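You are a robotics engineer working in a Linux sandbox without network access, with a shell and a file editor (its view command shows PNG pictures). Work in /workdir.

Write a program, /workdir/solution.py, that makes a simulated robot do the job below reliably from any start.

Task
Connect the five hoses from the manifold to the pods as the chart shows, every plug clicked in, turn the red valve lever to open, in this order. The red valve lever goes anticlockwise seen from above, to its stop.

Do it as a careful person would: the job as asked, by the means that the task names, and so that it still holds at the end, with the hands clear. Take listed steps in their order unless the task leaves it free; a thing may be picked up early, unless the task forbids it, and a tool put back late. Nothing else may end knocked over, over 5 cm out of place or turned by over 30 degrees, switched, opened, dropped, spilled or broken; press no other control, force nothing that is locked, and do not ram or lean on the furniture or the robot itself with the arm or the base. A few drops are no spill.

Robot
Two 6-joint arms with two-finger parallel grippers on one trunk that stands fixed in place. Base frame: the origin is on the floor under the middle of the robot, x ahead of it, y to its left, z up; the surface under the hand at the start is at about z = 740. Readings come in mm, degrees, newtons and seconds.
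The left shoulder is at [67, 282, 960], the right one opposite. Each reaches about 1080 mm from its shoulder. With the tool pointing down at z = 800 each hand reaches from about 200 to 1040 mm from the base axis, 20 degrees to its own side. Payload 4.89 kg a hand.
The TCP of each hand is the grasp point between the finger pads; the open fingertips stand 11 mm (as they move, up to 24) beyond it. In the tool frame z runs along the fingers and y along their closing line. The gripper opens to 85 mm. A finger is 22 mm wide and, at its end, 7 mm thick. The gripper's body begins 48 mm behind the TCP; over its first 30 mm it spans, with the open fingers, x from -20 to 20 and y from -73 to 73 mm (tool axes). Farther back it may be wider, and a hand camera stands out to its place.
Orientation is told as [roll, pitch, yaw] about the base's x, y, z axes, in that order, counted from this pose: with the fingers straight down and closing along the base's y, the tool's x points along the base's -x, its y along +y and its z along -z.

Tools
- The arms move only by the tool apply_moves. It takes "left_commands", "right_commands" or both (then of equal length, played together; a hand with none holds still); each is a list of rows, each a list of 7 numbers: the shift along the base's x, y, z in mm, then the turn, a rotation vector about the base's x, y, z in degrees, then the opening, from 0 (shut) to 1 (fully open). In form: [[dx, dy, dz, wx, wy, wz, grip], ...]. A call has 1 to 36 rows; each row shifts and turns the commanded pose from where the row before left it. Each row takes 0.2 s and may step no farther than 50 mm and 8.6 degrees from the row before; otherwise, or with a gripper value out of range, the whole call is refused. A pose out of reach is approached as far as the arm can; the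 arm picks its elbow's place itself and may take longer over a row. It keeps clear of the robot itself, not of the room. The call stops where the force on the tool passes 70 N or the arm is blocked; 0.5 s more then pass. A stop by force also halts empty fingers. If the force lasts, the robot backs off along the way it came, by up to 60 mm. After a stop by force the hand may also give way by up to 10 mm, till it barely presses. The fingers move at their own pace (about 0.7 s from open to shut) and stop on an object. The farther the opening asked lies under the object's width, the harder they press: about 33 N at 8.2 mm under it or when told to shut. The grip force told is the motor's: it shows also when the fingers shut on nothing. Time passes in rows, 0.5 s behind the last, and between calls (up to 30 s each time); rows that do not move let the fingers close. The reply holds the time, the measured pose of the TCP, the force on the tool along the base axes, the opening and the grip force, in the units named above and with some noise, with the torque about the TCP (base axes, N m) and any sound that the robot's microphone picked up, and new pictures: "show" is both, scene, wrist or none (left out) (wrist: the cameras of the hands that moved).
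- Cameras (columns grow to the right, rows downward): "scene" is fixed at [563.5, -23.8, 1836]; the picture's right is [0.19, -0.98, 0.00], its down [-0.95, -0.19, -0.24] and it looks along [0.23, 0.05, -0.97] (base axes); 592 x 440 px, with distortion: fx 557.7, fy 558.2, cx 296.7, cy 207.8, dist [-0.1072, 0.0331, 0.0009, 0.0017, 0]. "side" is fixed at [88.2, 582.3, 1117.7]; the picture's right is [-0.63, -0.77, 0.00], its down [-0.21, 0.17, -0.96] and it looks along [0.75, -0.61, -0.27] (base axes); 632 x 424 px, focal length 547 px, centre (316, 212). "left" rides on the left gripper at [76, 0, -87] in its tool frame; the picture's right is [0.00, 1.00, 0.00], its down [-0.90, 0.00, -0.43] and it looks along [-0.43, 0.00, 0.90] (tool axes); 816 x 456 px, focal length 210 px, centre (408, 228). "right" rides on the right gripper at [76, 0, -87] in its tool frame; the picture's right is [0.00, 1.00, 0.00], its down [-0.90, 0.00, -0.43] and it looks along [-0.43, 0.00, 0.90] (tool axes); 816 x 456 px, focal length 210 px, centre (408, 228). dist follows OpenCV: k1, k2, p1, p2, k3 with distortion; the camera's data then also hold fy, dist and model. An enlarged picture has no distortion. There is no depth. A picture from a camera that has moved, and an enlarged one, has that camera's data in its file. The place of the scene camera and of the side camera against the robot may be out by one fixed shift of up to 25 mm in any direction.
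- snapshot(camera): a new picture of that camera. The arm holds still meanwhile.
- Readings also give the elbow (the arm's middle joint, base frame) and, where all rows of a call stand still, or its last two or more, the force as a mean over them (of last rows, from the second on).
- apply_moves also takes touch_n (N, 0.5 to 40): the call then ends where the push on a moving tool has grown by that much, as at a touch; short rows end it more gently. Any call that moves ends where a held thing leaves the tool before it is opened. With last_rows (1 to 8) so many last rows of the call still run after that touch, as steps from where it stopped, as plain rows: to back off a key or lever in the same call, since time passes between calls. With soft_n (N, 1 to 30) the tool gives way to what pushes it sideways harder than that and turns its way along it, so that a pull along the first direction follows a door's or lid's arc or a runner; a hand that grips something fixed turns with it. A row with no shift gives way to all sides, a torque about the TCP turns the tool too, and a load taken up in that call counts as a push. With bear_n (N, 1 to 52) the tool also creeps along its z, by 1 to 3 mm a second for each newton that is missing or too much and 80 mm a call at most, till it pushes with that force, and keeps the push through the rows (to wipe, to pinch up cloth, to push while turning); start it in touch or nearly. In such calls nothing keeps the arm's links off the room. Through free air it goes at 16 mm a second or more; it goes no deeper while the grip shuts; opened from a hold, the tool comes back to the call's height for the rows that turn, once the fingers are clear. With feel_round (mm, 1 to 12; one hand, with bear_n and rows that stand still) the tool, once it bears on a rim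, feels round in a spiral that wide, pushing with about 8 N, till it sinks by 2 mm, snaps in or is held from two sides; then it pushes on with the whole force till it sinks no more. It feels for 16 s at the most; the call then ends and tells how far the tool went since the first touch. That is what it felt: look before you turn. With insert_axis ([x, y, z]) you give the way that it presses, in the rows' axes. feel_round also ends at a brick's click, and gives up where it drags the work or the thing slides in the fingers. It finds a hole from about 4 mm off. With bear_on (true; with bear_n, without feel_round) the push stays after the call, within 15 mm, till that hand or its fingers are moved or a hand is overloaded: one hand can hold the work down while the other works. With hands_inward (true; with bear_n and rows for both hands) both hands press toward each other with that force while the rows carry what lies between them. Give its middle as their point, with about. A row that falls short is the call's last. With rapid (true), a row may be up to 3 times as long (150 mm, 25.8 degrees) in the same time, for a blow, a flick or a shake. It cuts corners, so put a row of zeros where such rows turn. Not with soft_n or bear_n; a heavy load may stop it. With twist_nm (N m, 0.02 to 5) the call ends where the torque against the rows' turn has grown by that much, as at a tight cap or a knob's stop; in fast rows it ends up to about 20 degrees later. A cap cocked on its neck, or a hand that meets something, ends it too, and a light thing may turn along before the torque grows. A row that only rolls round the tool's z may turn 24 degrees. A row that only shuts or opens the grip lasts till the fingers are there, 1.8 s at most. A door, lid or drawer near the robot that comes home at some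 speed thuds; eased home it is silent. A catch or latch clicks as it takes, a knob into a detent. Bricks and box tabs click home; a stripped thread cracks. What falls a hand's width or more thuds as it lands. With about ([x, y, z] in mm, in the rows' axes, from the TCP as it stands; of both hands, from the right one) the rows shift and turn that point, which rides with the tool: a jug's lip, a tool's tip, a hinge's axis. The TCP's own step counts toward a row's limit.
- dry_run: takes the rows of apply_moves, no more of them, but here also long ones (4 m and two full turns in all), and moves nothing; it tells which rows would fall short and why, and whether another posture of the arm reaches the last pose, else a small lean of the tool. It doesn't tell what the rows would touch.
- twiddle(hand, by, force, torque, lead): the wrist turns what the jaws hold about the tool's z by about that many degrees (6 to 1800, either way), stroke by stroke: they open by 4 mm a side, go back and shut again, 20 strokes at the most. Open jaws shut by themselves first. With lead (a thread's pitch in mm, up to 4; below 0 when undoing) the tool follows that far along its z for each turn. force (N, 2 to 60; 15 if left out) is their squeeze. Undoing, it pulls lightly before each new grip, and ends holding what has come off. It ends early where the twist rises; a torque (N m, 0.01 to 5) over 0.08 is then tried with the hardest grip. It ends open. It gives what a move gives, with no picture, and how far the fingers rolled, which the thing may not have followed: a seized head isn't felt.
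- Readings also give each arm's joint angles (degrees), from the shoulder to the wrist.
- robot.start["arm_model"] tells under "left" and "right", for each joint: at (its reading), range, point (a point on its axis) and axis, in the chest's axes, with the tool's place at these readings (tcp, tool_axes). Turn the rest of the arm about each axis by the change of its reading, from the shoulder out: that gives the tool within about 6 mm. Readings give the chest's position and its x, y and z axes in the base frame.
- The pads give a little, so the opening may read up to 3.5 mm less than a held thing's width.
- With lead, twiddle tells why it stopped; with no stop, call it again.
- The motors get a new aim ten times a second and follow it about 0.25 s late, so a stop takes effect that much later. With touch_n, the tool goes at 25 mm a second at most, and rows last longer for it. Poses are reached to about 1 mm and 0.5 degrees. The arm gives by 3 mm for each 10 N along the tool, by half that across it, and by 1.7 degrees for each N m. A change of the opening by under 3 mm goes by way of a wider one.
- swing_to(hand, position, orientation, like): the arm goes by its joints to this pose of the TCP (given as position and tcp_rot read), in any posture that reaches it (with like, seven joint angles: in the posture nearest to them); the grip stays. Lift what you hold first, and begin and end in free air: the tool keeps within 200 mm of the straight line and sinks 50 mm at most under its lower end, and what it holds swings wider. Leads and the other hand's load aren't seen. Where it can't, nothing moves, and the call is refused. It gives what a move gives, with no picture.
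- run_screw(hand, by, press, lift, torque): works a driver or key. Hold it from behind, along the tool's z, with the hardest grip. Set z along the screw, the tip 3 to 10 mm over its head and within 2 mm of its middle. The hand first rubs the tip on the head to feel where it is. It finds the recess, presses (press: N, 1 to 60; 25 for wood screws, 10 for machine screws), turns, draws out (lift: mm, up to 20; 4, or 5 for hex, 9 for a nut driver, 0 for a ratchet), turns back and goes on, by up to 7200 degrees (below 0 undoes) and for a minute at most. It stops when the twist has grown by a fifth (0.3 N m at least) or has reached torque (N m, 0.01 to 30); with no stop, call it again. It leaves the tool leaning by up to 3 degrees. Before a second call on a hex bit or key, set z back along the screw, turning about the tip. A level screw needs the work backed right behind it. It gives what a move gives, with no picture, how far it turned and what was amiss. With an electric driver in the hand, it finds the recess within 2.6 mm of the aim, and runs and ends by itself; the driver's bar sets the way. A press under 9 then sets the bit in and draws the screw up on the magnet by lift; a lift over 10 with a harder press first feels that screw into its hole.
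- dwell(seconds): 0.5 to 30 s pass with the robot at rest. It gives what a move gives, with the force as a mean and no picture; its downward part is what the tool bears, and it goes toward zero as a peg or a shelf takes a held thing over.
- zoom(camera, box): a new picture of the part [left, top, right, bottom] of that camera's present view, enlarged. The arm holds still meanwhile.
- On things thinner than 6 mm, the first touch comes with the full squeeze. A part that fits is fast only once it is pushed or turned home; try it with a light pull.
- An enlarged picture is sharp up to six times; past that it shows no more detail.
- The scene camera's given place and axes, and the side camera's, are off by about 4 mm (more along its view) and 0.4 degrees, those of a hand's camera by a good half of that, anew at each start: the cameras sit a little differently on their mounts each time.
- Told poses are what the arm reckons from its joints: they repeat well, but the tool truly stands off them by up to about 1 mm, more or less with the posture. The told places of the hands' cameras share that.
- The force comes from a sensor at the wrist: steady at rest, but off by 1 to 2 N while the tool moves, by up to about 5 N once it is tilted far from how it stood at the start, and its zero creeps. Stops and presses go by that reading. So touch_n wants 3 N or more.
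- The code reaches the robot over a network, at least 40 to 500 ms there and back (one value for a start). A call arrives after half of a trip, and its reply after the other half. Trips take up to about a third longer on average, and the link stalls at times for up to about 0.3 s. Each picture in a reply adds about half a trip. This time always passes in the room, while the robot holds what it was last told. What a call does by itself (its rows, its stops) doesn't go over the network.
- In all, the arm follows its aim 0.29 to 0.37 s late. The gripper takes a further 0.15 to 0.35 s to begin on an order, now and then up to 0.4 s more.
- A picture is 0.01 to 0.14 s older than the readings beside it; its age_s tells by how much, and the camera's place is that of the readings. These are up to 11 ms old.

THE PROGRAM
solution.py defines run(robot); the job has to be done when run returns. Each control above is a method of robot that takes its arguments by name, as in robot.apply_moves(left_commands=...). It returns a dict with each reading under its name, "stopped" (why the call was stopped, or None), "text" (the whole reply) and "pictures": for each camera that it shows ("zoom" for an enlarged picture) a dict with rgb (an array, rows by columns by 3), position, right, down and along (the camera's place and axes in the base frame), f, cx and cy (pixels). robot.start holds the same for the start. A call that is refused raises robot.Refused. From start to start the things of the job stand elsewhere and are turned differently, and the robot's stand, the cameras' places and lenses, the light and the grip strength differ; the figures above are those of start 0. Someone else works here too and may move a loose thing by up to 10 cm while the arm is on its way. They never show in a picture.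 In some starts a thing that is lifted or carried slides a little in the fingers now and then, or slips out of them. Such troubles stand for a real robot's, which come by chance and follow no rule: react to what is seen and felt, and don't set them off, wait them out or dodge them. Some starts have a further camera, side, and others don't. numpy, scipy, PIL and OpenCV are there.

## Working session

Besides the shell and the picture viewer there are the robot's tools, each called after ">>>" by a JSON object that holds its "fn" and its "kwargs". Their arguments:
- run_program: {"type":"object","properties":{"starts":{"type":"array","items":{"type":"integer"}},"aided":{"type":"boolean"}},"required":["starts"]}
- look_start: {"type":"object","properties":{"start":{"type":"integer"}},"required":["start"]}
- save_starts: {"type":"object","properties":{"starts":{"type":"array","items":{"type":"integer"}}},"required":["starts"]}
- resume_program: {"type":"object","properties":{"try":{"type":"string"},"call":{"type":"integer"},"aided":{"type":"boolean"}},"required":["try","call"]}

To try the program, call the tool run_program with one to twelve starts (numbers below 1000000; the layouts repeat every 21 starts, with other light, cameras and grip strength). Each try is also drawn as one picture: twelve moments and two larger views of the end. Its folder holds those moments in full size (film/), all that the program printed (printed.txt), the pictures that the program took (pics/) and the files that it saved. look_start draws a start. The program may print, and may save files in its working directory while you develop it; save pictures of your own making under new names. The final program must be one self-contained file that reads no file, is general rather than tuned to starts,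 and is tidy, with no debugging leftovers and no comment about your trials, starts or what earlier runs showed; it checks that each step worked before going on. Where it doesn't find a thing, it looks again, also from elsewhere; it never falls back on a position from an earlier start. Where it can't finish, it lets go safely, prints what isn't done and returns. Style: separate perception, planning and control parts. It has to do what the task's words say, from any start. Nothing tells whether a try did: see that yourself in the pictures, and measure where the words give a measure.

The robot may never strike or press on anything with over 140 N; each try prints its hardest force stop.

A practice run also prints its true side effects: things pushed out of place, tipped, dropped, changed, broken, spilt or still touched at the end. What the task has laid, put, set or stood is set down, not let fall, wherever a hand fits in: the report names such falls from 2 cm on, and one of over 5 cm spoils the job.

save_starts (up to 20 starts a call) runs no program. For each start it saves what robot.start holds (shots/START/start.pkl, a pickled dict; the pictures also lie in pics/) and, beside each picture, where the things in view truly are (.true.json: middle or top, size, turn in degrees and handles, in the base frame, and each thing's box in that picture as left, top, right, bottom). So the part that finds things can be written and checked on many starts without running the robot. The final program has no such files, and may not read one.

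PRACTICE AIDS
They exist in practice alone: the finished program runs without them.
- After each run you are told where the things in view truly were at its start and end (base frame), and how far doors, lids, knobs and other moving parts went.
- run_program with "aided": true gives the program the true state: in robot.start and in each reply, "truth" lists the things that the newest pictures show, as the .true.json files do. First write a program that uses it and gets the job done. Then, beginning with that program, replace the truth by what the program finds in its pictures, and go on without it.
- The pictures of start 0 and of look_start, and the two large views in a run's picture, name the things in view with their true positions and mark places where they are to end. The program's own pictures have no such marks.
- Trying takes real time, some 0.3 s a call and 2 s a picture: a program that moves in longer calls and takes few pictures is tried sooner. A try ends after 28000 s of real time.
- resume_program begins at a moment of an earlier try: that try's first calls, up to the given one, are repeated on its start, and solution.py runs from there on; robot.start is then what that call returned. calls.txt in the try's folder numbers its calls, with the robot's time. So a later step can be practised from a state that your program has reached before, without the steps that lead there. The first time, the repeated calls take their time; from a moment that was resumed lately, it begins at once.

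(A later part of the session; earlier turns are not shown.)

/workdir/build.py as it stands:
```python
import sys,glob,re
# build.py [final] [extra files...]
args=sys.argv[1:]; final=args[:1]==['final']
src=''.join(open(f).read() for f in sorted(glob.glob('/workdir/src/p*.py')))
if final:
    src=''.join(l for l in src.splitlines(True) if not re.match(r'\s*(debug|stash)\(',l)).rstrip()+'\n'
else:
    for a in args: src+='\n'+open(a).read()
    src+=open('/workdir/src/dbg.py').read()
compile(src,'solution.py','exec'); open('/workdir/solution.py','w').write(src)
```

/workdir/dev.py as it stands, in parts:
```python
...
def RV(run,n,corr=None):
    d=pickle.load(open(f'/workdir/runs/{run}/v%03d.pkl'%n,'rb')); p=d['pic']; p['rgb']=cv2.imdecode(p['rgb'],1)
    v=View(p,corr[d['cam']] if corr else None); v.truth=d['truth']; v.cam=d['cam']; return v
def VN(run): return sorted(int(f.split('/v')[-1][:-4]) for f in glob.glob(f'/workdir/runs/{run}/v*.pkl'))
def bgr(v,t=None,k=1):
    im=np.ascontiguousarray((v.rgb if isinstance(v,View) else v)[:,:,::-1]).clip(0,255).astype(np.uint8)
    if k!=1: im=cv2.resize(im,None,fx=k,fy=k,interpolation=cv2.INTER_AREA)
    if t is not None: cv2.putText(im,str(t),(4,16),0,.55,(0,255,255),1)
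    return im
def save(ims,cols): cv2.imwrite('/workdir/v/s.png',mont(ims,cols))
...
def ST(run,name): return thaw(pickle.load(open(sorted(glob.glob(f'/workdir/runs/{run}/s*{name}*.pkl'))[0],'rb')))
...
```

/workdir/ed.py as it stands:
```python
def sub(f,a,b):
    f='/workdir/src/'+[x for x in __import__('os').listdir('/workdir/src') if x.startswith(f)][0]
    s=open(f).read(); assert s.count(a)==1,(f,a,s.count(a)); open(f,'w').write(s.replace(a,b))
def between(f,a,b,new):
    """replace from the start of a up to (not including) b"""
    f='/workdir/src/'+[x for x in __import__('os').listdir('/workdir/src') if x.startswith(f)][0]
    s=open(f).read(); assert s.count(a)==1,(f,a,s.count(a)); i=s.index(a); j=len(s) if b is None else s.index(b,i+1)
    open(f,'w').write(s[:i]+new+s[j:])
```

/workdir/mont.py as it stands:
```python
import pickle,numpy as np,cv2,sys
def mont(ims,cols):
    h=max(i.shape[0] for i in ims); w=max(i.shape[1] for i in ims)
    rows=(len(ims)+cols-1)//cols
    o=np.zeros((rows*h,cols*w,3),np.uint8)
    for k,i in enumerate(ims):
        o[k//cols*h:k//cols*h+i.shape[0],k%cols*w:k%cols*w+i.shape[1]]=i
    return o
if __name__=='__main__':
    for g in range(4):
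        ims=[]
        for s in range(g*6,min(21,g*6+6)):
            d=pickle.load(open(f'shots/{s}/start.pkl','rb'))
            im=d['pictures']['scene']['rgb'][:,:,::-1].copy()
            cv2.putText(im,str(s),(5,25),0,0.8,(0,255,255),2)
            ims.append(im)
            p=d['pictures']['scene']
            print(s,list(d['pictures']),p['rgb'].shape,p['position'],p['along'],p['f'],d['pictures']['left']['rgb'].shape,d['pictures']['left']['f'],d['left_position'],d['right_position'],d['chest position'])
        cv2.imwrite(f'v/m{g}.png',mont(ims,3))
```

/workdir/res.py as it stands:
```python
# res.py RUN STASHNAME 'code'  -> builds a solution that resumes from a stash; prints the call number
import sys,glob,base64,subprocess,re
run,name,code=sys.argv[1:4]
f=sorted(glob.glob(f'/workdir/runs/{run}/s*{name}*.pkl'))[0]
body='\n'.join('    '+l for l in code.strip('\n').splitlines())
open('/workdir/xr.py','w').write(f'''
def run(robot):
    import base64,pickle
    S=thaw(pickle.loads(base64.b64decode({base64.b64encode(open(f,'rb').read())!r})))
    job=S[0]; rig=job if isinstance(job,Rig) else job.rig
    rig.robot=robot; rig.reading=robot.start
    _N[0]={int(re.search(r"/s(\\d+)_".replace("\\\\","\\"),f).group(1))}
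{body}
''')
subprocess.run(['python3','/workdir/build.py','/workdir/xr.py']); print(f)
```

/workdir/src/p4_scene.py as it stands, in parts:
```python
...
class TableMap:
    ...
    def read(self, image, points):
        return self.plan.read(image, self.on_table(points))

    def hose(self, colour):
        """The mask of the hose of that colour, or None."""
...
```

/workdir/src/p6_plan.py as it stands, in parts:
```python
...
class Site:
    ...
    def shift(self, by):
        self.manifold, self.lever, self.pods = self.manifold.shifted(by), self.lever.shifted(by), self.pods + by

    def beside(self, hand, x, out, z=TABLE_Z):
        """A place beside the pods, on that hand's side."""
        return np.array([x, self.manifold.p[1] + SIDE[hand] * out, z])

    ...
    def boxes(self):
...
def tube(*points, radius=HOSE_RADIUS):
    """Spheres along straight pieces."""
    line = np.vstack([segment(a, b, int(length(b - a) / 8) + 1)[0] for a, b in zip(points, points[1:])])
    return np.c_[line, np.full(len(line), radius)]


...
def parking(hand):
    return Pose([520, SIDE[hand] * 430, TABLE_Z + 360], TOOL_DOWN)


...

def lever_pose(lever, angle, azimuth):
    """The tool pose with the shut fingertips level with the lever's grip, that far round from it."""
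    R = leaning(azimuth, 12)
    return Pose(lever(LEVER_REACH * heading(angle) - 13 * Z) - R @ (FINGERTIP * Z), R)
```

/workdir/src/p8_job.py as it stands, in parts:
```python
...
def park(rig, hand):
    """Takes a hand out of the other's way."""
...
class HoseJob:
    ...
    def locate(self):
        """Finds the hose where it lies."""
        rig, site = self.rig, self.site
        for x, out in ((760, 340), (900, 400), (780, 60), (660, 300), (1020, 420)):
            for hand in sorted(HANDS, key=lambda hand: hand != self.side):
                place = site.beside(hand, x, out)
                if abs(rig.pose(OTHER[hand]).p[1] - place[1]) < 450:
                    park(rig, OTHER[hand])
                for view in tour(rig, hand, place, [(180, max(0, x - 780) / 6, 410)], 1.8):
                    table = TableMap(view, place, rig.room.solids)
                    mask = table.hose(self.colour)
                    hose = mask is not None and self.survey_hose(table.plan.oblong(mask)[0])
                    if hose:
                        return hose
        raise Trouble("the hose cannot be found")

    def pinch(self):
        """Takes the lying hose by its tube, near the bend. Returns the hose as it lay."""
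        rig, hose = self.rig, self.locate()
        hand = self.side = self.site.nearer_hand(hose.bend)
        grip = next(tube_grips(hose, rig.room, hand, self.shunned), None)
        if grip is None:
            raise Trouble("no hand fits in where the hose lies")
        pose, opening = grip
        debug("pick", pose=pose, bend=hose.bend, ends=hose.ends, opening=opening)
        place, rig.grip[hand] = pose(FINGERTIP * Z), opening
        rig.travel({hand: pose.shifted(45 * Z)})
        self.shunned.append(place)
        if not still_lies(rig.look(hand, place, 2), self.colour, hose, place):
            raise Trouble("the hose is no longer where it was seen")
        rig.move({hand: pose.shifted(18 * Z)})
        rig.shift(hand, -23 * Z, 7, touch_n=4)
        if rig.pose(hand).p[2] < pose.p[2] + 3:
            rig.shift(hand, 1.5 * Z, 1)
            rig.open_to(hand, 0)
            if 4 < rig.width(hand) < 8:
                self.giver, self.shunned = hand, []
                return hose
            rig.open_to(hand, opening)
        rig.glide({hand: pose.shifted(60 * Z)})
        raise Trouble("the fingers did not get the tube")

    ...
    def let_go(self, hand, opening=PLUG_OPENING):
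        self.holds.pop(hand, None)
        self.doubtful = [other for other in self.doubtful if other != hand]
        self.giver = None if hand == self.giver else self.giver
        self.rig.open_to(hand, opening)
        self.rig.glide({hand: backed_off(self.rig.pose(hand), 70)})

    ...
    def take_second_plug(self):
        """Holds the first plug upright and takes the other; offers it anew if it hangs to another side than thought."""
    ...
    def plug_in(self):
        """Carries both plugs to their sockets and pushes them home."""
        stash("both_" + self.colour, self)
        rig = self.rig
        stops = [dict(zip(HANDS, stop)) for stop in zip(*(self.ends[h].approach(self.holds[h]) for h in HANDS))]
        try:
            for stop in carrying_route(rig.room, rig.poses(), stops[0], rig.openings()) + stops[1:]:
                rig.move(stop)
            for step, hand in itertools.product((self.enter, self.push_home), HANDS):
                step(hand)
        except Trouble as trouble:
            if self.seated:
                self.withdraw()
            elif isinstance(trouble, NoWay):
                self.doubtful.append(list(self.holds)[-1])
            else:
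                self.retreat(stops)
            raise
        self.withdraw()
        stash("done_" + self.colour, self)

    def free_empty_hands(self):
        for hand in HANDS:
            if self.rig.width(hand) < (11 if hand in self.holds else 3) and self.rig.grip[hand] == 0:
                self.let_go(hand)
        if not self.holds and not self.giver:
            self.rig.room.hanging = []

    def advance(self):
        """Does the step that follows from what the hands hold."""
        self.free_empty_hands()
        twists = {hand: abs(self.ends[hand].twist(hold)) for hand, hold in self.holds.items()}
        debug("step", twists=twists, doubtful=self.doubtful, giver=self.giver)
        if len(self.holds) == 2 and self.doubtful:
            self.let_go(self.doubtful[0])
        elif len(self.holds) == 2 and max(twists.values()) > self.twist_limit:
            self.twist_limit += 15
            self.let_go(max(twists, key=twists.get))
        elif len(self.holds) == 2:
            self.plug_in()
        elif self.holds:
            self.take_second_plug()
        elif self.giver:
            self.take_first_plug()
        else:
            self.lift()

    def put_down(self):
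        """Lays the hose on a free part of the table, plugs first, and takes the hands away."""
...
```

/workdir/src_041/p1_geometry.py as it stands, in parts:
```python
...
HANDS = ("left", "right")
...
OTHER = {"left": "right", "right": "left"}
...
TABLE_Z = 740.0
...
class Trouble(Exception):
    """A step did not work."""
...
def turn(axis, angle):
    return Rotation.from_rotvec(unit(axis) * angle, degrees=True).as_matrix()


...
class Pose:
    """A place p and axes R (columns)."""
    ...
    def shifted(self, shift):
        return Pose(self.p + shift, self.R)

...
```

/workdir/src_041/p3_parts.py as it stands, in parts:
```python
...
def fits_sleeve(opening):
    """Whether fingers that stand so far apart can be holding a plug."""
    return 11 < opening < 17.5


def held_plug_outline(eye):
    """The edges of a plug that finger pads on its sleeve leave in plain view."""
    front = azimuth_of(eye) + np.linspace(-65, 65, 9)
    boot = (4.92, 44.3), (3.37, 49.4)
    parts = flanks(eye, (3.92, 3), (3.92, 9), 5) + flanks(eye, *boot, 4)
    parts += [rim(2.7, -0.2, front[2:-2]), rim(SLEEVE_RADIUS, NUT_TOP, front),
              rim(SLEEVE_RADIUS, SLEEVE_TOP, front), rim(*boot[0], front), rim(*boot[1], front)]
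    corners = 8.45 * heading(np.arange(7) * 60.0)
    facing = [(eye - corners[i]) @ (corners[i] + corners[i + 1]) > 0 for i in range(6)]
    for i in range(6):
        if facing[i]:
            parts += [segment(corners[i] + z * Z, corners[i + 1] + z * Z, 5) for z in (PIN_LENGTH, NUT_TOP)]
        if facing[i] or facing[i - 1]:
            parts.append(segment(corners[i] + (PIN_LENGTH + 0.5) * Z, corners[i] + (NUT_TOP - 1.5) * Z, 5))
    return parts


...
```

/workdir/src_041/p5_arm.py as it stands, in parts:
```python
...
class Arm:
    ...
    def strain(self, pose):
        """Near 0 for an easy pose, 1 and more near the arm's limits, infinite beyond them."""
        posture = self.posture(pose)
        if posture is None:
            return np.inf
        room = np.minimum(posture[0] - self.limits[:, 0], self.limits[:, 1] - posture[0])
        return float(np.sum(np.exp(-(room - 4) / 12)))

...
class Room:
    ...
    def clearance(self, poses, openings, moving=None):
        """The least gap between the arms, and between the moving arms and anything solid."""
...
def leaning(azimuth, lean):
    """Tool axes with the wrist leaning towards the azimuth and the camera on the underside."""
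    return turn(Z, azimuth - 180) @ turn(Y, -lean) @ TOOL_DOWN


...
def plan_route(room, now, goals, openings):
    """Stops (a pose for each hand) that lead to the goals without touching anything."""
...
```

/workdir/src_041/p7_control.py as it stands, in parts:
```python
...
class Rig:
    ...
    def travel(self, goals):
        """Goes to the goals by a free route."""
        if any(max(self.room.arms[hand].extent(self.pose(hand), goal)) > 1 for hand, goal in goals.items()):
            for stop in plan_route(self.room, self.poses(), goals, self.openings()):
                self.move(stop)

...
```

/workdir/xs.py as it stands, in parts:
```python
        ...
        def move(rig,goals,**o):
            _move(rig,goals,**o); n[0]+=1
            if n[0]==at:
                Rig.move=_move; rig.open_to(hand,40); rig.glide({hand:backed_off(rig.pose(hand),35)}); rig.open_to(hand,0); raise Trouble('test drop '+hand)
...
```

>>> {"fn": "run_program", "kwargs": {"starts": [48,45,4,5,8], "aided": true}}

```text
start 48: the program ran to its end; ended at 2253 s after 1033 calls; force stops 0; side effects: none; picture: runs/042_start48/film.png
truly, at the start (base frame, mm): red hose middle [810.0, -200.0, 744.0]; red hose plug middle [703.0, -224.0, 747.0], turned -56.0 degrees; red hose plug middle [728.0, -260.0, 747.0], turned -56.0 degrees; yellow hose middle [839.0, 343.0, 744.0]; yellow hose plug middle [733.0, 361.0, 747.0], turned -87.0 degrees; yellow hose plug middle [735.0, 317.0, 747.0], turned -87.0 degrees; green hose middle [764.0, -394.0, 744.0]; green hose plug middle [665.0, -354.0, 747.0], turned -101.0 degrees; green hose plug middle [657.0, -397.0, 747.0], turned -101.0 degrees; blue hose middle [733.0, 273.0, 744.0]; blue hose plug middle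 [627.0, 253.0, 747.0], turned -63.0 degrees; blue hose plug middle [647.0, 213.0, 747.0], turned -63.0 degrees; white hose middle [737.0, 395.0, 744.0]; white hose plug middle [632.0, 418.0, 747.0], turned -90.0 degrees; white hose plug middle [632.0, 374.0, 747.0], turned -90.0 degrees; red valve lever middle [856.0, -170.0, 785.0], turned to 0.0 degrees (shut 0.0, open 90.0)
truly, at the end (base frame, mm): red hose middle [839.0, 68.0, 893.0]; red hose plug middle [900.0, 103.0, 795.0], turned -157.0 degrees; red hose plug middle [791.0, 64.0, 793.0], turned -155.0 degrees; yellow hose middle [815.0, 91.0, 889.0]; yellow hose plug middle [900.0, 52.0, 795.0], turned 174.0 degrees; yellow hose plug middle [729.0, 128.0, 793.0], turned 113.0 degrees; green hose middle [813.0, 3.0, 892.0]; green hose plug middle [729.0, 0.0, 793.0], turned -1.0 degrees; green hose plug middle [900.0, 0.0, 795.0], turned 16.0 degrees; blue hose middle [813.0, -93.0, 889.0]; blue hose plug middle [900.0, -52.0, 795.0], turned 175.0 degrees; blue hose plug middle [729.0, -128.0, 793.0], turned -155.0 degrees; white hose middle [845.0, -86.0, 897.0]; white hose plug middle [900.0, -104.0, 796.0], turned 172.0 degrees; white hose plug middle [791.0, -65.0, 793.0], turned 161.0 degrees; red valve lever middle [900.0, -214.0, 785.0], turned to 90.0 degrees (shut 0.0, open 90.0)
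truly, parts that move: red valve lever turns from 0 (shut) to 90 (open) degrees: 0 at the start, 0 to 90 on the way, 90 at the end
yellow hose: test drop right
yellow hose: the hose cannot be found
yellow hose: the hose cannot be found
yellow hose: the hose cannot be found
yellow hose: the hose cannot be found
yellow hose: the hose cannot be found
yellow hose: the hose cannot be found
yellow hose: the hose cannot be found
yellow hose: the hose cannot be found
yellow hose: the hose cannot be found
yellow hose: the hose cannot be found
yellow hose: the hose cannot be found
yellow hose: the hose cannot be found
blue hose: a move fell short (stopped in row 20 (left hand): the held thing left the tool; the commanded pose is now the measured one)
red hose: test drop right
red hose: a move fell short (stopped in row 17 (right hand): the held thing left the tool; the commanded pose is now the measured one)
white hose: a move fell short (stopped in row 14 (left hand): the held thing left the tool; the commanded pose is now the measured one)
All five hoses are connected and the valve is open.
real 2318 s cpu 258 s

start 45: the program ran to its end; ended at 1081 s after 500 calls; force stops 0; side effects: none; picture: runs/042_start45/film.png
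truly, at the start (base frame, mm): red hose middle [818.0, -205.0, 744.0]; red hose plug middle [711.0, -199.0, 747.0], turned -81.0 degrees; red hose plug middle [718.0, -242.0, 747.0], turned -81.0 degrees; yellow hose middle [867.0, 293.0, 745.0]; yellow hose plug middle [761.0, 333.0, 750.0], turned -96.0 degrees; yellow hose plug middle [767.0, 241.0, 747.0], turned -77.0 degrees; green hose middle [828.0, -470.0, 744.0]; green hose plug middle [729.0, -428.0, 747.0], turned -101.0 degrees; green hose plug middle [721.0, -472.0, 747.0], turned -101.0 degrees; blue hose middle [748.0, 315.0, 744.0]; blue hose plug middle [648.0, 277.0, 747.0], turned -58.0 degrees; blue hose plug middle [672.0, 240.0, 747.0], turned -58.0 degrees; white hose middle [859.0, 444.0, 744.0]; white hose plug middle [752.0, 432.0, 747.0], turned -72.0 degrees; white hose plug middle [766.0, 391.0, 747.0], turned -72.0 degrees; red valve lever middle [856.0, -170.0, 785.0], turned to 0.0 degrees (shut 0.0, open 90.0)
truly, at the end (base frame, mm): red hose middle [847.0, 76.0, 896.0]; red hose plug middle [900.0, 103.0, 795.0], turned -170.0 degrees; red hose plug middle [791.0, 64.0, 793.0], turned -162.0 degrees; yellow hose middle [815.0, 88.0, 889.0]; yellow hose plug middle [900.0, 52.0, 795.0], turned 175.0 degrees; yellow hose plug middle [729.0, 128.0, 794.0], turned 153.0 degrees; green hose middle [814.0, 2.0, 891.0]; green hose plug middle [729.0, 0.0, 793.0], turned 0.0 degrees; green hose plug middle [900.0, -1.0, 795.0], turned 27.0 degrees; blue hose middle [811.0, -100.0, 886.0]; blue hose plug middle [900.0, -52.0, 795.0], turned -180.0 degrees; blue hose plug middle [729.0, -128.0, 793.0], turned -148.0 degrees; white hose middle [849.0, -78.0, 897.0]; white hose plug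 middle [791.0, -65.0, 794.0], turned -19.0 degrees; white hose plug middle [900.0, -104.0, 796.0], turned -46.0 degrees; red valve lever middle [900.0, -214.0, 785.0], turned to 90.0 degrees (shut 0.0, open 90.0)
truly, parts that move: red valve lever turns from 0 (shut) to 90 (open) degrees: 0 at the start, 0 to 90 on the way, 90 at the end
yellow hose: test drop right
blue hose: test drop left
blue hose: a plug has shifted in the fingers
red hose: test drop right
white hose: test drop left
All five hoses are connected and the valve is open.
real 1020 s cpu 92 s

start 4: the program ran to its end; ended at 1284 s after 506 calls; force stops 0; side effects: none; picture: runs/042_start4/film.png
truly, at the start (base frame, mm): red hose middle [750.0, -360.0, 744.0]; red hose plug middle [649.0, -325.0, 747.0], turned -97.0 degrees; red hose plug middle [644.0, -368.0, 747.0], turned -97.0 degrees; yellow hose middle [812.0, 309.0, 748.0]; yellow hose plug middle [717.0, 270.0, 748.0], turned 107.0 degrees; yellow hose plug middle [734.0, 245.0, 750.0], turned 136.0 degrees; green hose middle [890.0, -463.0, 744.0]; green hose plug middle [795.0, -413.0, 747.0], turned -106.0 degrees; green hose plug middle [783.0, -455.0, 747.0], turned -106.0 degrees; blue hose middle [851.0, 168.0, 744.0]; blue hose plug middle [751.0, 206.0, 747.0], turned -99.0 degrees; blue hose plug middle [744.0, 163.0, 747.0], turned -99.0 degrees; white hose middle [805.0, 323.0, 752.0]; white hose plug middle [762.0, 417.0, 749.0], turned 18.0 degrees; white hose plug middle [740.0, 401.0, 748.0], turned 45.0 degrees; red valve lever middle [856.0, -220.0, 785.0], turned to 0.0 degrees (shut 0.0, open 90.0)
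truly, at the end (base frame, mm): red hose middle [848.0, 26.0, 897.0]; red hose plug middle [900.0, 53.0, 796.0], turned -160.0 degrees; red hose plug middle [790.0, 13.0, 793.0], turned -157.0 degrees; yellow hose middle [817.0, 46.0, 889.0]; yellow hose plug middle [729.0, 78.0, 794.0], turned -17.0 degrees; yellow hose plug middle [900.0, 2.0, 795.0], turned 11.0 degrees; green hose middle [814.0, -48.0, 892.0]; green hose plug middle [729.0, -50.0, 793.0], turned 10.0 degrees; green hose plug middle [900.0, -51.0, 796.0], turned 22.0 degrees; blue hose middle [817.0, -146.0, 889.0]; blue hose plug middle [900.0, -102.0, 795.0], turned 169.0 degrees; blue hose plug middle [729.0, -178.0, 793.0], turned -153.0 degrees; white hose middle [848.0, -128.0, 896.0]; white hose plug middle [791.0, -114.0, 793.0], turned -18.0 degrees; white hose plug middle [900.0, -154.0, 795.0], turned -15.0 degrees; red valve lever middle [900.0, -264.0, 785.0], turned to 90.0 degrees (shut 0.0, open 90.0)
truly, parts that move: red valve lever turns from 0 (shut) to 90 (open) degrees: 0 at the start, 0 to 90 on the way, 90 at the end
yellow hose: test drop left
yellow hose: a plug has shifted in the fingers
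blue hose: test drop right
blue hose: a plug has shifted in the fingers
red hose: test drop left
white hose: test drop right
All five hoses are connected and the valve is open.
real 1225 s cpu 99 s

start 5: the program ran to its end; ended at 1327 s after 534 calls; force stops 0; side effects: none; picture: runs/042_start5/film.png
truly, at the start (base frame, mm): red hose middle [732.0, -289.0, 746.0]; red hose plug middle [655.0, -217.0, 748.0], turned -123.0 degrees; red hose plug middle [645.0, -231.0, 748.0], turned -133.0 degrees; yellow hose middle [819.0, 388.0, 744.0]; yellow hose plug middle [713.0, 373.0, 747.0], turned -70.0 degrees; yellow hose plug middle [728.0, 332.0, 747.0], turned -70.0 degrees; green hose middle [753.0, -334.0, 746.0]; green hose plug middle [648.0, -326.0, 748.0], turned -85.0 degrees; green hose plug middle [650.0, -353.0, 748.0], turned -90.0 degrees; blue hose middle [753.0, 277.0, 744.0]; blue hose plug middle [647.0, 286.0, 747.0], turned -83.0 degrees; blue hose plug middle [652.0, 242.0, 747.0], turned -83.0 degrees; white hose middle [793.0, 478.0, 744.0]; white hose plug middle [687.0, 487.0, 747.0], turned -83.0 degrees; white hose plug middle [692.0, 443.0, 747.0], turned -83.0 degrees; red valve lever middle [856.0, -120.0, 785.0], turned to 0.0 degrees (shut 0.0, open 90.0)
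truly, at the end (base frame, mm): red hose middle [847.0, 129.0, 896.0]; red hose plug middle [900.0, 153.0, 795.0], turned -170.0 degrees; red hose plug middle [790.0, 114.0, 793.0], turned -157.0 degrees; yellow hose middle [816.0, 139.0, 889.0]; yellow hose plug middle [900.0, 102.0, 795.0], turned -173.0 degrees; yellow hose plug middle [729.0, 178.0, 793.0], turned 165.0 degrees; green hose middle [815.0, 51.0, 892.0]; green hose plug middle [729.0, 50.0, 793.0], turned 7.0 degrees; green hose plug middle [900.0, 49.0, 795.0], turned -7.0 degrees; blue hose middle [816.0, -44.0, 889.0]; blue hose plug middle [900.0, -2.0, 796.0], turned 172.0 degrees; blue hose plug middle [729.0, -78.0, 793.0], turned -153.0 degrees; white hose middle [847.0, -35.0, 897.0]; white hose plug middle [900.0, -54.0, 795.0], turned 164.0 degrees; white hose plug middle [791.0, -14.0, 793.0], turned 153.0 degrees; red valve lever middle [900.0, -164.0, 785.0], turned to 90.0 degrees (shut 0.0, open 90.0)
truly, parts that move: red valve lever turns from 0 (shut) to 90 (open) degrees: 0 at the start, 0 to 90 on the way, 90 at the end
yellow hose: test drop left
yellow hose: a plug has shifted in the fingers
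blue hose: test drop right
blue hose: a plug has shifted in the fingers
red hose: test drop left
white hose: the hose is no longer where it was seen
white hose: test drop right
All five hoses are connected and the valve is open.
real 1271 s cpu 107 s

start 8: the program ran to its end; ended at 1027 s after 510 calls; force stops 0; side effects: none; picture: runs/042_start8/film.png
truly, at the start (base frame, mm): red hose middle [839.0, -375.0, 744.0]; red hose plug middle [733.0, -400.0, 747.0], turned -58.0 degrees; red hose plug middle [756.0, -438.0, 747.0], turned -58.0 degrees; yellow hose middle [730.0, 285.0, 752.0]; yellow hose plug middle [635.0, 251.0, 749.0], turned 100.0 degrees; yellow hose plug middle [644.0, 229.0, 748.0], turned 132.0 degrees; green hose middle [835.0, -539.0, 744.0]; green hose plug middle [729.0, -526.0, 747.0], turned -85.0 degrees; green hose plug middle [733.0, -570.0, 747.0], turned -85.0 degrees; blue hose middle [874.0, 122.0, 744.0]; blue hose plug middle [775.0, 161.0, 747.0], turned -99.0 degrees; blue hose plug middle [767.0, 117.0, 747.0], turned -99.0 degrees; white hose middle [826.0, 260.0, 745.0]; white hose plug middle [736.0, 316.0, 747.0], turned -109.0 degrees; white hose plug middle [726.0, 291.0, 748.0], turned -120.0 degrees; red valve lever middle [856.0, -270.0, 785.0], turned to 0.0 degrees (shut 0.0, open 90.0)
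truly, at the end (base frame, mm): red hose middle [851.0, -14.0, 896.0]; red hose plug middle [791.0, -36.0, 793.0], turned 25.0 degrees; red hose plug middle [900.0, 4.0, 795.0], turned 19.0 degrees; yellow hose middle [816.0, -2.0, 889.0]; yellow hose plug middle [729.0, 28.0, 793.0], turned -9.0 degrees; yellow hose plug middle [900.0, -48.0, 795.0], turned 15.0 degrees; green hose middle [815.0, -97.0, 892.0]; green hose plug middle [729.0, -100.0, 793.0], turned -1.0 degrees; green hose plug middle [900.0, -100.0, 795.0], turned 17.0 degrees; blue hose middle [815.0, -192.0, 888.0]; blue hose plug middle [729.0, -228.0, 793.0], turned 30.0 degrees; blue hose plug middle [900.0, -152.0, 795.0], turned -25.0 degrees; white hose middle [847.0, -186.0, 896.0]; white hose plug middle [900.0, -204.0, 795.0], turned 167.0 degrees; white hose plug middle [790.0, -164.0, 793.0], turned 159.0 degrees; red valve lever middle [900.0, -314.0, 785.0], turned to 90.0 degrees (shut 0.0, open 90.0)
truly, parts that move: red valve lever turns from 0 (shut) to 90 (open) degrees: 0 at the start, 0 to 90 on the way, 90 at the end
yellow hose: test drop left
yellow hose: a plug has shifted in the fingers
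blue hose: test drop right
blue hose: a plug has shifted in the fingers
red hose: test drop left
white hose: test drop right
All five hoses are connected and the valve is open.
real 1049 s cpu 104 s
```

```bash
cd /workdir && python3 build.py; grep -n "TROUBLE\|# pick\|# lever\|# valve" runs/042_start48/log.txt | cut -c1-170 | head -40; ls runs/042_start48/film; grep -n "test drop right" runs/042_start48/log.txt | head -1
```

```text
237:  # pick pose=[ 835.7 -406.3  764. ]^[ 0.  0. -1.] bend=[ 834.92 -406.9   743.  ] ends=[ 671.83 -375.79  743.  ] opening=24.00
347:  # pick pose=[911.7 347.4 764. ]^[ 0.  0. -1.] bend=[911.75 346.77 743.  ] ends=[741.61 339.92 743.  ] opening=24.00
421:  # TROUBLE what=test drop right
474:  # TROUBLE what=the hose cannot be found
521:  # TROUBLE what=the hose cannot be found
567:  # TROUBLE what=the hose cannot be found
613:  # TROUBLE what=the hose cannot be found
660:  # TROUBLE what=the hose cannot be found
705:  # TROUBLE what=the hose cannot be found
751:  # TROUBLE what=the hose cannot be found
796:  # TROUBLE what=the hose cannot be found
839:  # TROUBLE what=the hose cannot be found
882:  # TROUBLE what=the hose cannot be found
927:  # TROUBLE what=the hose cannot be found
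971:  # TROUBLE what=the hose cannot be found
1005:  # pick pose=[727.1 120.3 816. ]^[ 0.  0. -1.] bend=[649.75  95.57 809.  ] ends=[760.25 200.79 773.  ] opening=24.00
1119:  # pick pose=[804.6 295.2 764. ]^[ 0.  0. -1.] bend=[803.82 295.82 743.  ] ends=[647.76 239.28 743.  ] opening=24.00
1187:  # TROUBLE what=a move fell short (stopped in row 20 (left hand): the held thing left the tool; the commanded pose is now the measured one)
1260:  # pick pose=[ 815.5 -219.7  764. ]^[ 0.  0. -1.] bend=[ 887.23 -175.86  743.  ] ends=[ 724.36 -233.59  743.  ] opening=24.00
1331:  # TROUBLE what=test drop right
1363:  # TROUBLE what=a move fell short (stopped in row 17 (right hand): the held thing left the tool; the commanded pose is now the measured one)
1435:  # pick pose=[811.2 397.2 764. ]^[ 0.  0. -1.] bend=[810.58 397.95 743.  ] ends=[644.85 397.45 749.  ] opening=24.00
1509:  # TROUBLE what=a move fell short (stopped in row 14 (left hand): the held thing left the tool; the commanded pose is now the measured one)
1577:  # lever pivot=[ 899.03 -169.87  788.  ] azimuth=179.50
1591:  # valve stopped=True angle=90.29
00_0s.png
01_60s.png
02_129s.png
03_214s.png
04_345s.png
05_534s.png
06_742s.png
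07_967s.png
08_1196s.png
09_1471s.png
10_1832s.png
11_2253s.png
421:  # TROUBLE what=test drop right
```

View /workdir/runs/042_start48/film.png

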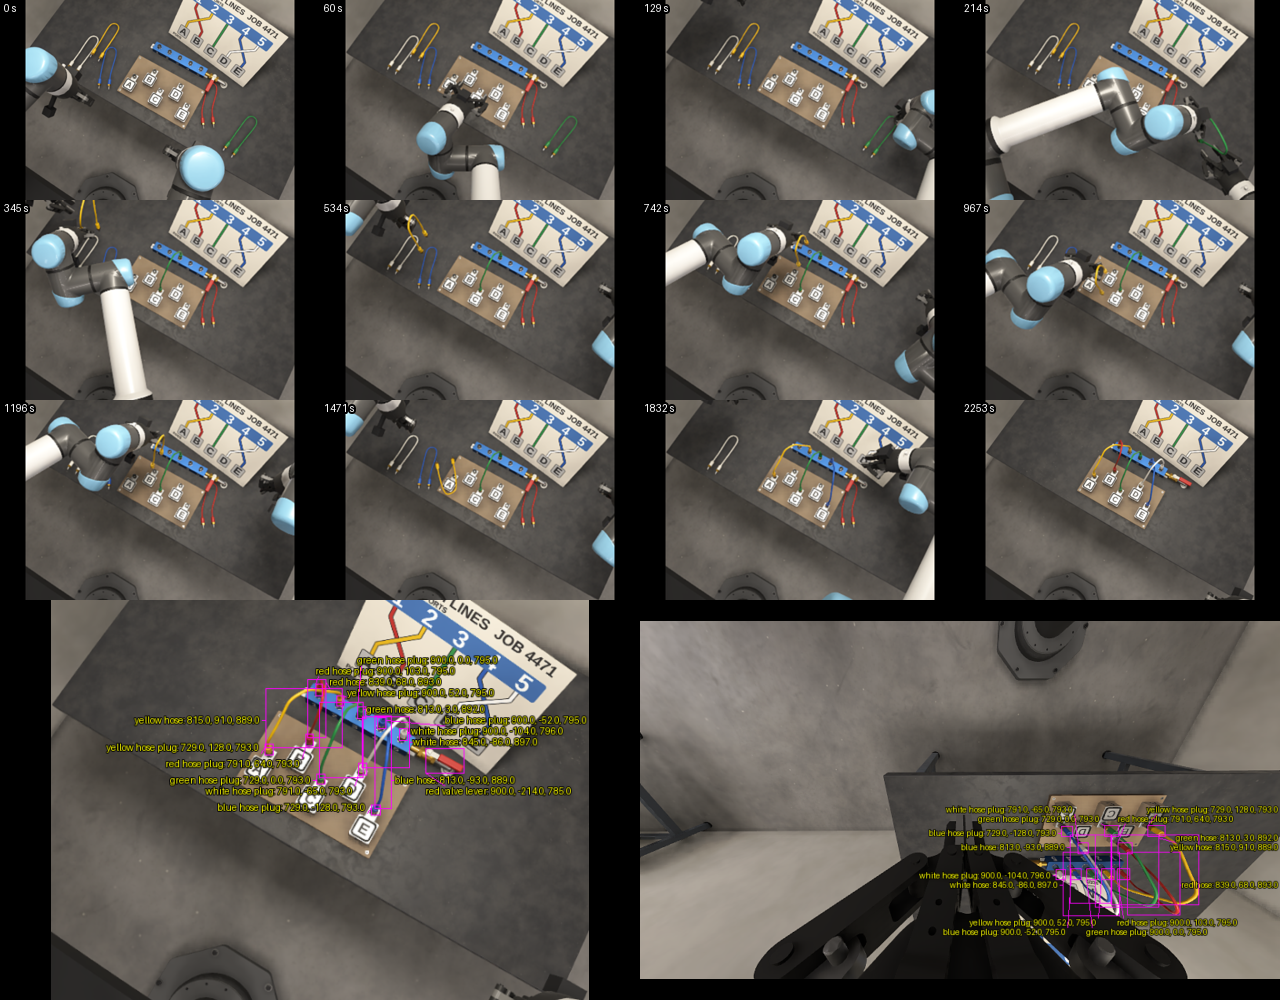

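```bash
cd /workdir && sed -n 412,428p runs/042_start48/log.txt | cut -c1-330; python3 - <<'EOF'
from dev import *
a=cv2.imread('runs/042_start48/film/05_534s.png'); print(a.shape)
ims=[cv2.resize(a[0:180,0:240],None,fx=2.5,fy=2.5,interpolation=cv2.INTER_CUBIC)]
a=cv2.imread('runs/042_start48/film/06_742s.png'); ims.append(cv2.resize(a[20:200,130:370],None,fx=2.5,fy=2.5,interpolation=cv2.INTER_CUBIC))
ns=[n for n in VN('042_start48') if n>225][:8]; print(ns)
ims+=[bgr(RV('042_start48',n),n,0.73) for n in ns[2:8:3]]
save(ims,2)
EOF
```

```text
  == both_yellow
174 t359.6 apply {'left_commands': 6, 'right_commands': 6} L [841.2, 331.4, 1027.2] [-6.7, -38.3, -80.9] F[0.8, -1.0, -4.1] w14.4/30.5 | R [680.9, 320.6, 1025.6] [0.2, -35.6, 15.0] F[-1.0, -0.2, -1.2] w14.4/30.8 
175 t362.5 apply {'left_commands': 10, 'right_commands': 10} L [840.8, 112.7, 1026.9] [-0.2, -35.9, -89.6] F[0.5, 0.2, -3.0] w4.9/29.7 | R [607.2, 128.8, 1025.8] [0.6, -36.6, -0.6] F[-1.7, 0.2, -1.0] w14.4/31.6 
176 t364.9 apply {'left_commands': 7, 'right_commands': 7} L [899.8, 97.8, 906.8] [0.6, -36.0, -90.6] F[-0.2, -0.6, -3.2] w4.9/28.9 | R [681.0, 128.5, 905.0] [0.7, -36.8, -0.2] F[-1.0, -0.1, -0.6] w14.4/31.2 
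177 t366.8 apply {'right_commands': 2} R [681.2, 128.7, 905.4] [0.7, -36.8, -0.2] F[-1.1, 0.3, -1.6] w40.0/0.0 
178 t368.5 apply {'right_commands': 4} R [660.4, 128.5, 933.2] [0.7, -36.8, -0.2] F[-1.4, -0.3, -1.6] w40.0/0.1 
179 t370.4 apply {'right_commands': 2} R [660.5, 128.5, 933.2] [0.7, -36.8, -0.2] F[-1.1, 0.0, -1.6] w0.0/24.2 
180 t372.6 apply {'left_commands': 7, 'right_commands': 7} L [840.3, 112.6, 1027.4] [-0.1, -35.9, -90.1] F[1.0, -0.1, -2.4] w4.9/29.4 | R [606.3, 128.5, 1025.7] [0.3, -37.2, 0.0] F[-1.9, -0.8, -1.7] w0.0/24.1 
181 t374.9 apply {'left_commands': 7, 'right_commands': 7} L [839.9, 112.3, 1157.4] [-0.1, -35.9, -90.1] F[0.6, -0.7, -3.7] w4.9/29.2 | R [606.3, 128.4, 1155.2] [0.3, -37.2, 0.0] F[-1.0, 0.3, -1.8] w0.0/24.5 
  # TROUBLE what=test drop right
  == trouble_yellow
182 t376.8 apply {'left_commands': 2} L [839.9, 112.4, 1157.3] [0.0, -35.9, -90.1] F[0.5, -0.4, -3.5] w36.0/0.1 
183 t378.9 apply {'left_commands': 6} L [840.5, 153.4, 1214.3] [0.0, -35.9, -90.1] F[1.4, -0.9, -3.5] w36.0/0.0 
184 t380.8 apply {'right_commands': 2} R [606.4, 128.7, 1155.0] [0.3, -37.2, -0.5] F[-0.8, 0.5, -1.0] w36.0/0.0 
185 t382.9 apply {'right_commands': 6} R [564.4, 128.4, 1211.4] [0.3, -37.2, -0.5] F[-1.7, 0.1, -1.7] w36.0/0.0 
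  # step twists={} doubtful=[] giver=None
186 t388.4 apply {'right_commands': 22} R [520.0, -429.9, 1099.9] [0.2, 0.2, 0.4] F[-1.6, -0.7, -0.6] w36.0/0.0 
(400, 640, 3)
[226, 228, 230, 232, 234, 236, 238, 241]
```

View /workdir/v/s.png

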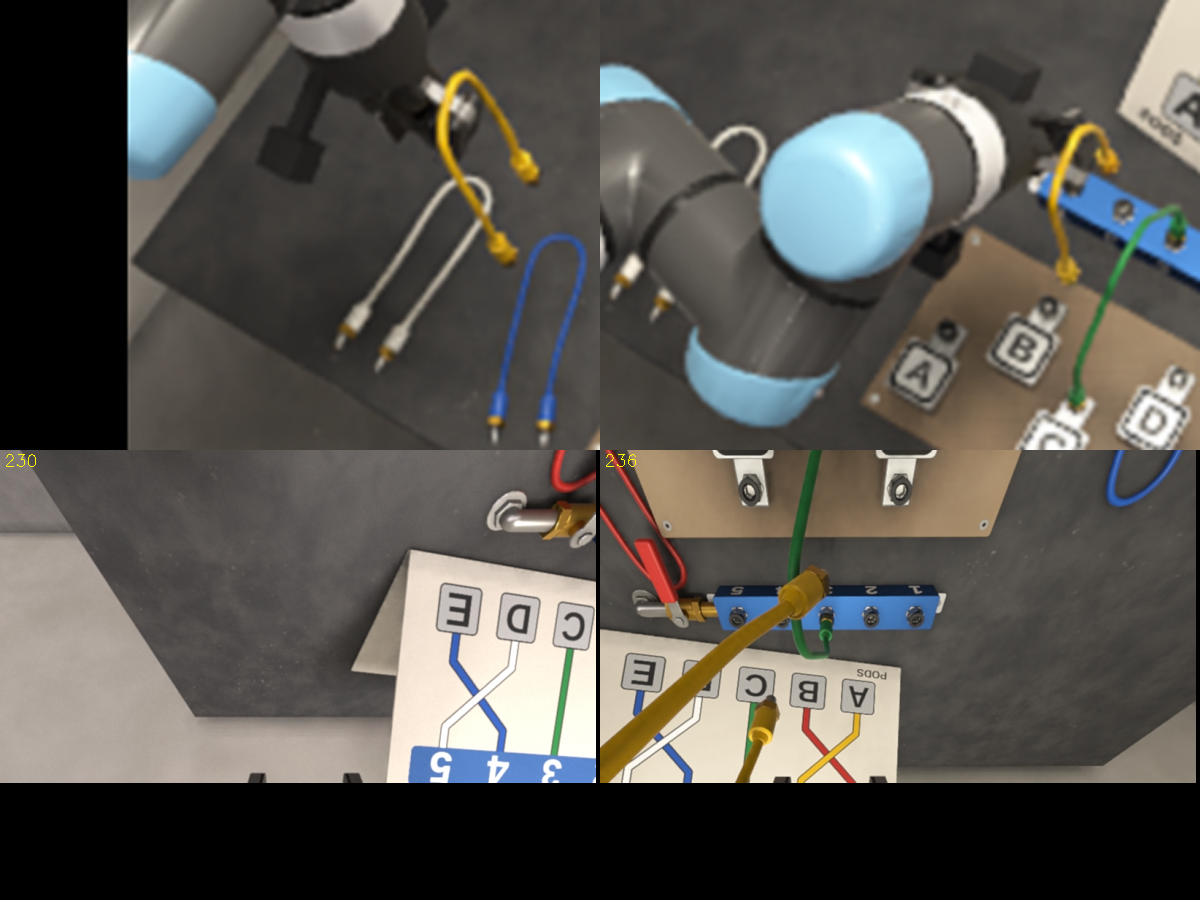

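```bash
cd /workdir && python3 - <<'EOF'
from ed import *
between('p8','    def free_empty_hands','    def advance','''    def take_stock(self):
        """Opens a hand that has lost its hold, unless it is the last one on the hose and has caught the tube."""
        for hand in sorted(HANDS, key=self.rig.width):
            width = self.rig.width(hand)
            if list(self.holds) == [hand] and fits_tube(width):
                self.giver, self.holds, self.doubtful = hand, {}, []
            elif width < (11 if hand in self.holds else 3) and self.rig.grip[hand] == 0:
                self.let_go(hand)
        if not self.holds and not self.giver:
            self.rig.room.hanging = []

''')
s=open('src/p8_job.py').read().replace('self.free_empty_hands()','self.take_stock()'); open('src/p8_job.py','w').write(s)
sub('p3','''def held_plug_outline(eye):''','''def fits_tube(opening):
    return 4 < opening < 8


def held_plug_outline(eye):''')
sub('p8','if 4 < rig.width(hand) < 8:','if fits_tube(rig.width(hand)):')
sub('p8','''                rig.move(stop)
            for step, hand in''','''                rig.move(stop)
                if not all(fits_sleeve(rig.width(hand)) for hand in HANDS):
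                    raise Trouble("a plug has slid out of the fingers")
            for step, hand in''')
sub('p6','''def lever_pose(''','''def tippings(site, hand):
    """Poses, low over the table, that turn first one finger and then the other to the underside."""
    place = site.beside(hand, 800, 330, TABLE_Z + 200)
    return [Pose(place, leaning(180, lean) @ turn(Z, roll)) for lean, roll in ((0, 0), (65, 90), (0, 0), (65, -90))]


def lever_pose(''')
sub('p8','''        raise Trouble("the hose cannot be found")
''','''        self.tip_hands()
        raise Trouble("the hose cannot be found")

    def tip_hands(self):
        """Lets a hose that may be hanging over a finger slide off."""
        for hand in HANDS:
            park(self.rig, OTHER[hand])
            for pose in tippings(self.site, hand):
                self.rig.travel({hand: pose})
''')
EOF
python3 - <<'EOF'
from dev import *
rig,site,links=ST('024_start7','known')
import copy
for y0 in (-100,0,100):
    r,s=copy.deepcopy((rig,site)); s.shift(y0*Y); s.sockets={h:v+y0*Y for h,v in s.sockets.items()}; ch=r.room.solids[-1]; ch.pose=ch.pose.shifted(y0*Y); r.room.solids=s.boxes()+[ch]
    for h in HANDS:
        now={k:parking(k) for k in HANDS}; o=[]
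        for p in tippings(s,h)+[parking(h)]:
            try: o.append((len(plan_route(r.room,now,{h:p},dict.fromkeys(HANDS,36))),round(r.room.clearance({h:p},{h:36})),round(r.room.arms[h].strain(p),2))); now[h]=p
            except NoWay as e: o.append(str(e))
        print(y0,h,o)
EOF
ls runs/042_start48/ | grep trouble_yellow | head -3; grep -n "w[3-8]\.[0-9]/" runs/04[02]*/log.txt runs/037*/log.txt | grep -o " w[3-8]\.[0-9]/[23]" | sort | uniq -c
```

```text
-100 left [(1, 152, 0.02), (1, 144, 0.03), (1, 152, 0.02), (1, 144, 0.03), (1, 152, 0.01)]
-100 right [(1, 152, 0.01), (1, 144, 0.04), (1, 152, 0.01), (1, 144, 0.04), (1, 152, 0.01)]
0 left [(1, 152, 0.02), (1, 144, 0.03), (1, 152, 0.02), (1, 144, 0.03), (1, 152, 0.01)]
0 right [(1, 152, 0.02), (1, 144, 0.03), (1, 152, 0.02), (1, 144, 0.03), (1, 152, 0.01)]
100 left [(1, 152, 0.01), (1, 144, 0.04), (1, 152, 0.01), (1, 144, 0.04), (1, 152, 0.01)]
100 right [(1, 152, 0.02), (1, 144, 0.03), (1, 152, 0.02), (1, 144, 0.03), (1, 152, 0.01)]
s181_trouble_yellow.pkl
s230_trouble_yellow.pkl
s273_trouble_yellow.pkl
      1  w4.8/2
     17  w4.8/3
      4  w4.9/2
     25  w5.1/2
     19  w5.1/3
     15  w5.2/2
     36  w5.2/3
     24  w5.3/3
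     18  w5.4/2
      5  w5.4/3
     45  w5.5/2
    162  w5.5/3
     66  w5.6/2
    105  w5.6/3
     65  w5.7/2
     44  w5.7/3
     18  w5.8/2
      1  w7.2/2
      1  w8.8/2
```

```bash
cd /workdir && python3 - <<'EOF'
from ed import *
between('p8','    def take_stock','    def advance','''    def free_empty_hands(self):
        """Opens a hand that has lost its hold, unless it has caught the tube and is the last one on the hose."""
        for hand in sorted(HANDS, key=self.rig.width):
            if self.rig.width(hand) < (11 if len(self.holds) == 2 else 3) and self.rig.grip[hand] == 0:
                self.let_go(hand)
        if not self.holds and not self.giver:
            self.rig.room.hanging = []

''')
s=open('src/p8_job.py').read().replace('self.take_stock()','self.free_empty_hands()'); open('src/p8_job.py','w').write(s)
sub('p8','''        elif self.holds:
            self.take_second_plug()''','''        elif not all(fits_sleeve(self.rig.width(hand)) for hand in self.holds):
            self.put_down()
        elif self.holds:
            self.take_second_plug()''')
EOF
python3 res.py 042_start48 181_trouble_yellow 'job.connect()'
```

```text
/workdir/runs/042_start48/s181_trouble_yellow.pkl
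```

>>> {"fn": "resume_program", "kwargs": {"try": "042_start48", "call": 181, "aided": true}}

```text
start 48: the program ran to its end; ended at 567 s after 85 calls; force stops 0; side effects: none; picture: runs/043_start48/film.png
truly, at the start (base frame, mm): red hose middle [810.0, -200.0, 744.0]; red hose plug middle [703.0, -224.0, 747.0], turned -56.0 degrees; red hose plug middle [728.0, -260.0, 747.0], turned -56.0 degrees; yellow hose middle [839.0, 343.0, 744.0]; yellow hose plug middle [733.0, 361.0, 747.0], turned -87.0 degrees; yellow hose plug middle [735.0, 317.0, 747.0], turned -87.0 degrees; green hose middle [764.0, -394.0, 744.0]; green hose plug middle [665.0, -354.0, 747.0], turned -101.0 degrees; green hose plug middle [657.0, -397.0, 747.0], turned -101.0 degrees; blue hose middle [733.0, 273.0, 744.0]; blue hose plug middle [627.0, 253.0, 747.0], turned -63.0 degrees; blue hose plug middle [647.0, 213.0, 747.0], turned -63.0 degrees; white hose middle [737.0, 395.0, 744.0]; white hose plug middle [632.0, 418.0, 747.0], turned -90.0 degrees; white hose plug middle [632.0, 374.0, 747.0], turned -90.0 degrees; red valve lever middle [856.0, -170.0, 785.0], turned to 0.0 degrees (shut 0.0, open 90.0)
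truly, at the end (base frame, mm): red hose middle [810.0, -200.0, 744.0]; red hose plug middle [703.0, -224.0, 747.0], turned -56.0 degrees; red hose plug middle [728.0, -260.0, 747.0], turned -56.0 degrees; yellow hose middle [816.0, 94.0, 889.0]; yellow hose plug middle [729.0, 128.0, 793.0], turned -10.0 degrees; yellow hose plug middle [900.0, 52.0, 795.0], turned 1.0 degrees; green hose middle [815.0, 2.0, 891.0]; green hose plug middle [729.0, 0.0, 793.0], turned -1.0 degrees; green hose plug middle [900.0, -1.0, 795.0], turned 16.0 degrees; blue hose middle [733.0, 275.0, 744.0]; blue hose plug middle [624.0, 262.0, 747.0], turned -68.0 degrees; blue hose plug middle [647.0, 213.0, 747.0], turned -63.0 degrees; white hose middle [737.0, 397.0, 744.0]; white hose plug middle [632.0, 418.0, 747.0], turned -90.0 degrees; white hose plug middle [633.0, 374.0, 747.0], turned -89.0 degrees; red valve lever middle [856.0, -170.0, 785.0], turned to 0.0 degrees (shut 0.0, open 90.0)
truly, parts that move: red valve lever turns from 0 (shut) to 90 (open) degrees: 0 at the start, 0 to 0 on the way, 0 at the end
yellow hose: the fingers did not get the tube
real 205 s cpu 14 s
```

```bash
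cd /workdir && sed -n 1,14p runs/043_start48/log.txt | cut -c1-150; python3 res.py 042_start48 230_trouble_yellow 'job.connect()'
```

```text
182 t376.6 apply {'right_commands': 2} R [606.4, 128.4, 1155.4] [0.3, -37.2, -0.5] F[-1.9, 1.0, -1.9] w36.0/0.0 
183 t378.8 apply {'right_commands': 6} R [564.6, 128.6, 1211.3] [0.3, -37.2, -0.5] F[-1.5, 0.2, -1.2] w36.0/0.1 
  # step twists={left:28.99} doubtful=[] giver=None
184 t384.2 apply {'right_commands': 22} R [519.6, -430.1, 1099.7] [0.3, 0.2, 0.0] F[-1.7, 0.6, 0.6] w36.0/0.1 
185 t387.4 apply {'left_commands': 11} L [860.6, 329.9, 1080.3] [-0.3, -35.6, -90.0] F[0.9, -0.6, -3.5] w4.9/29.2 
186 t389.8 apply {'left_commands': 7} L [839.7, 330.1, 939.7] [0.0, -36.1, -89.7] F[0.9, -0.8, -2.7] w4.9/29.4 
187 t392.3 apply {'left_commands': 8} L [739.9, 329.4, 824.5] [-0.3, -35.8, -90.0] F[1.6, -0.7, -3.2] w4.9/29.9 
188 t394.7 apply {'left_commands': 12, 'touch_n': 3} L [739.9, 329.2, 796.7] [-0.3, -35.8, -90.0] F[0.6, -0.5, -2.8] w4.9/29.5 stopped in row 8 (left 
189 t396.8 apply {'left_commands': 2} L [739.9, 329.2, 796.8] [-0.4, -35.8, -90.0] F[0.4, -0.8, -3.4] w85.1/0.0 
190 t398.9 apply {'left_commands': 6} L [740.1, 370.0, 852.8] [-0.4, -35.8, -90.0] F[1.0, -0.4, -2.9] w85.1/0.0 
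  # step twists={} doubtful=[] giver=None
191 t404.2 apply {'left_commands': 22} L [834.1, 337.5, 1063.8] [0.0, -0.1, -0.1] F[0.0, -0.6, -0.7] w85.1/0.0 
192 zoom {'camera': 'left', 'box': [181, 1, 634, 254]}
193 t407.9 apply {'left_commands': 7} L [757.2, 281.7, 996.3] [0.1, -0.1, -0.1] F[-0.6, 0.6, -0.7] w85.1/0.1 
/workdir/runs/042_start48/s230_trouble_yellow.pkl
```

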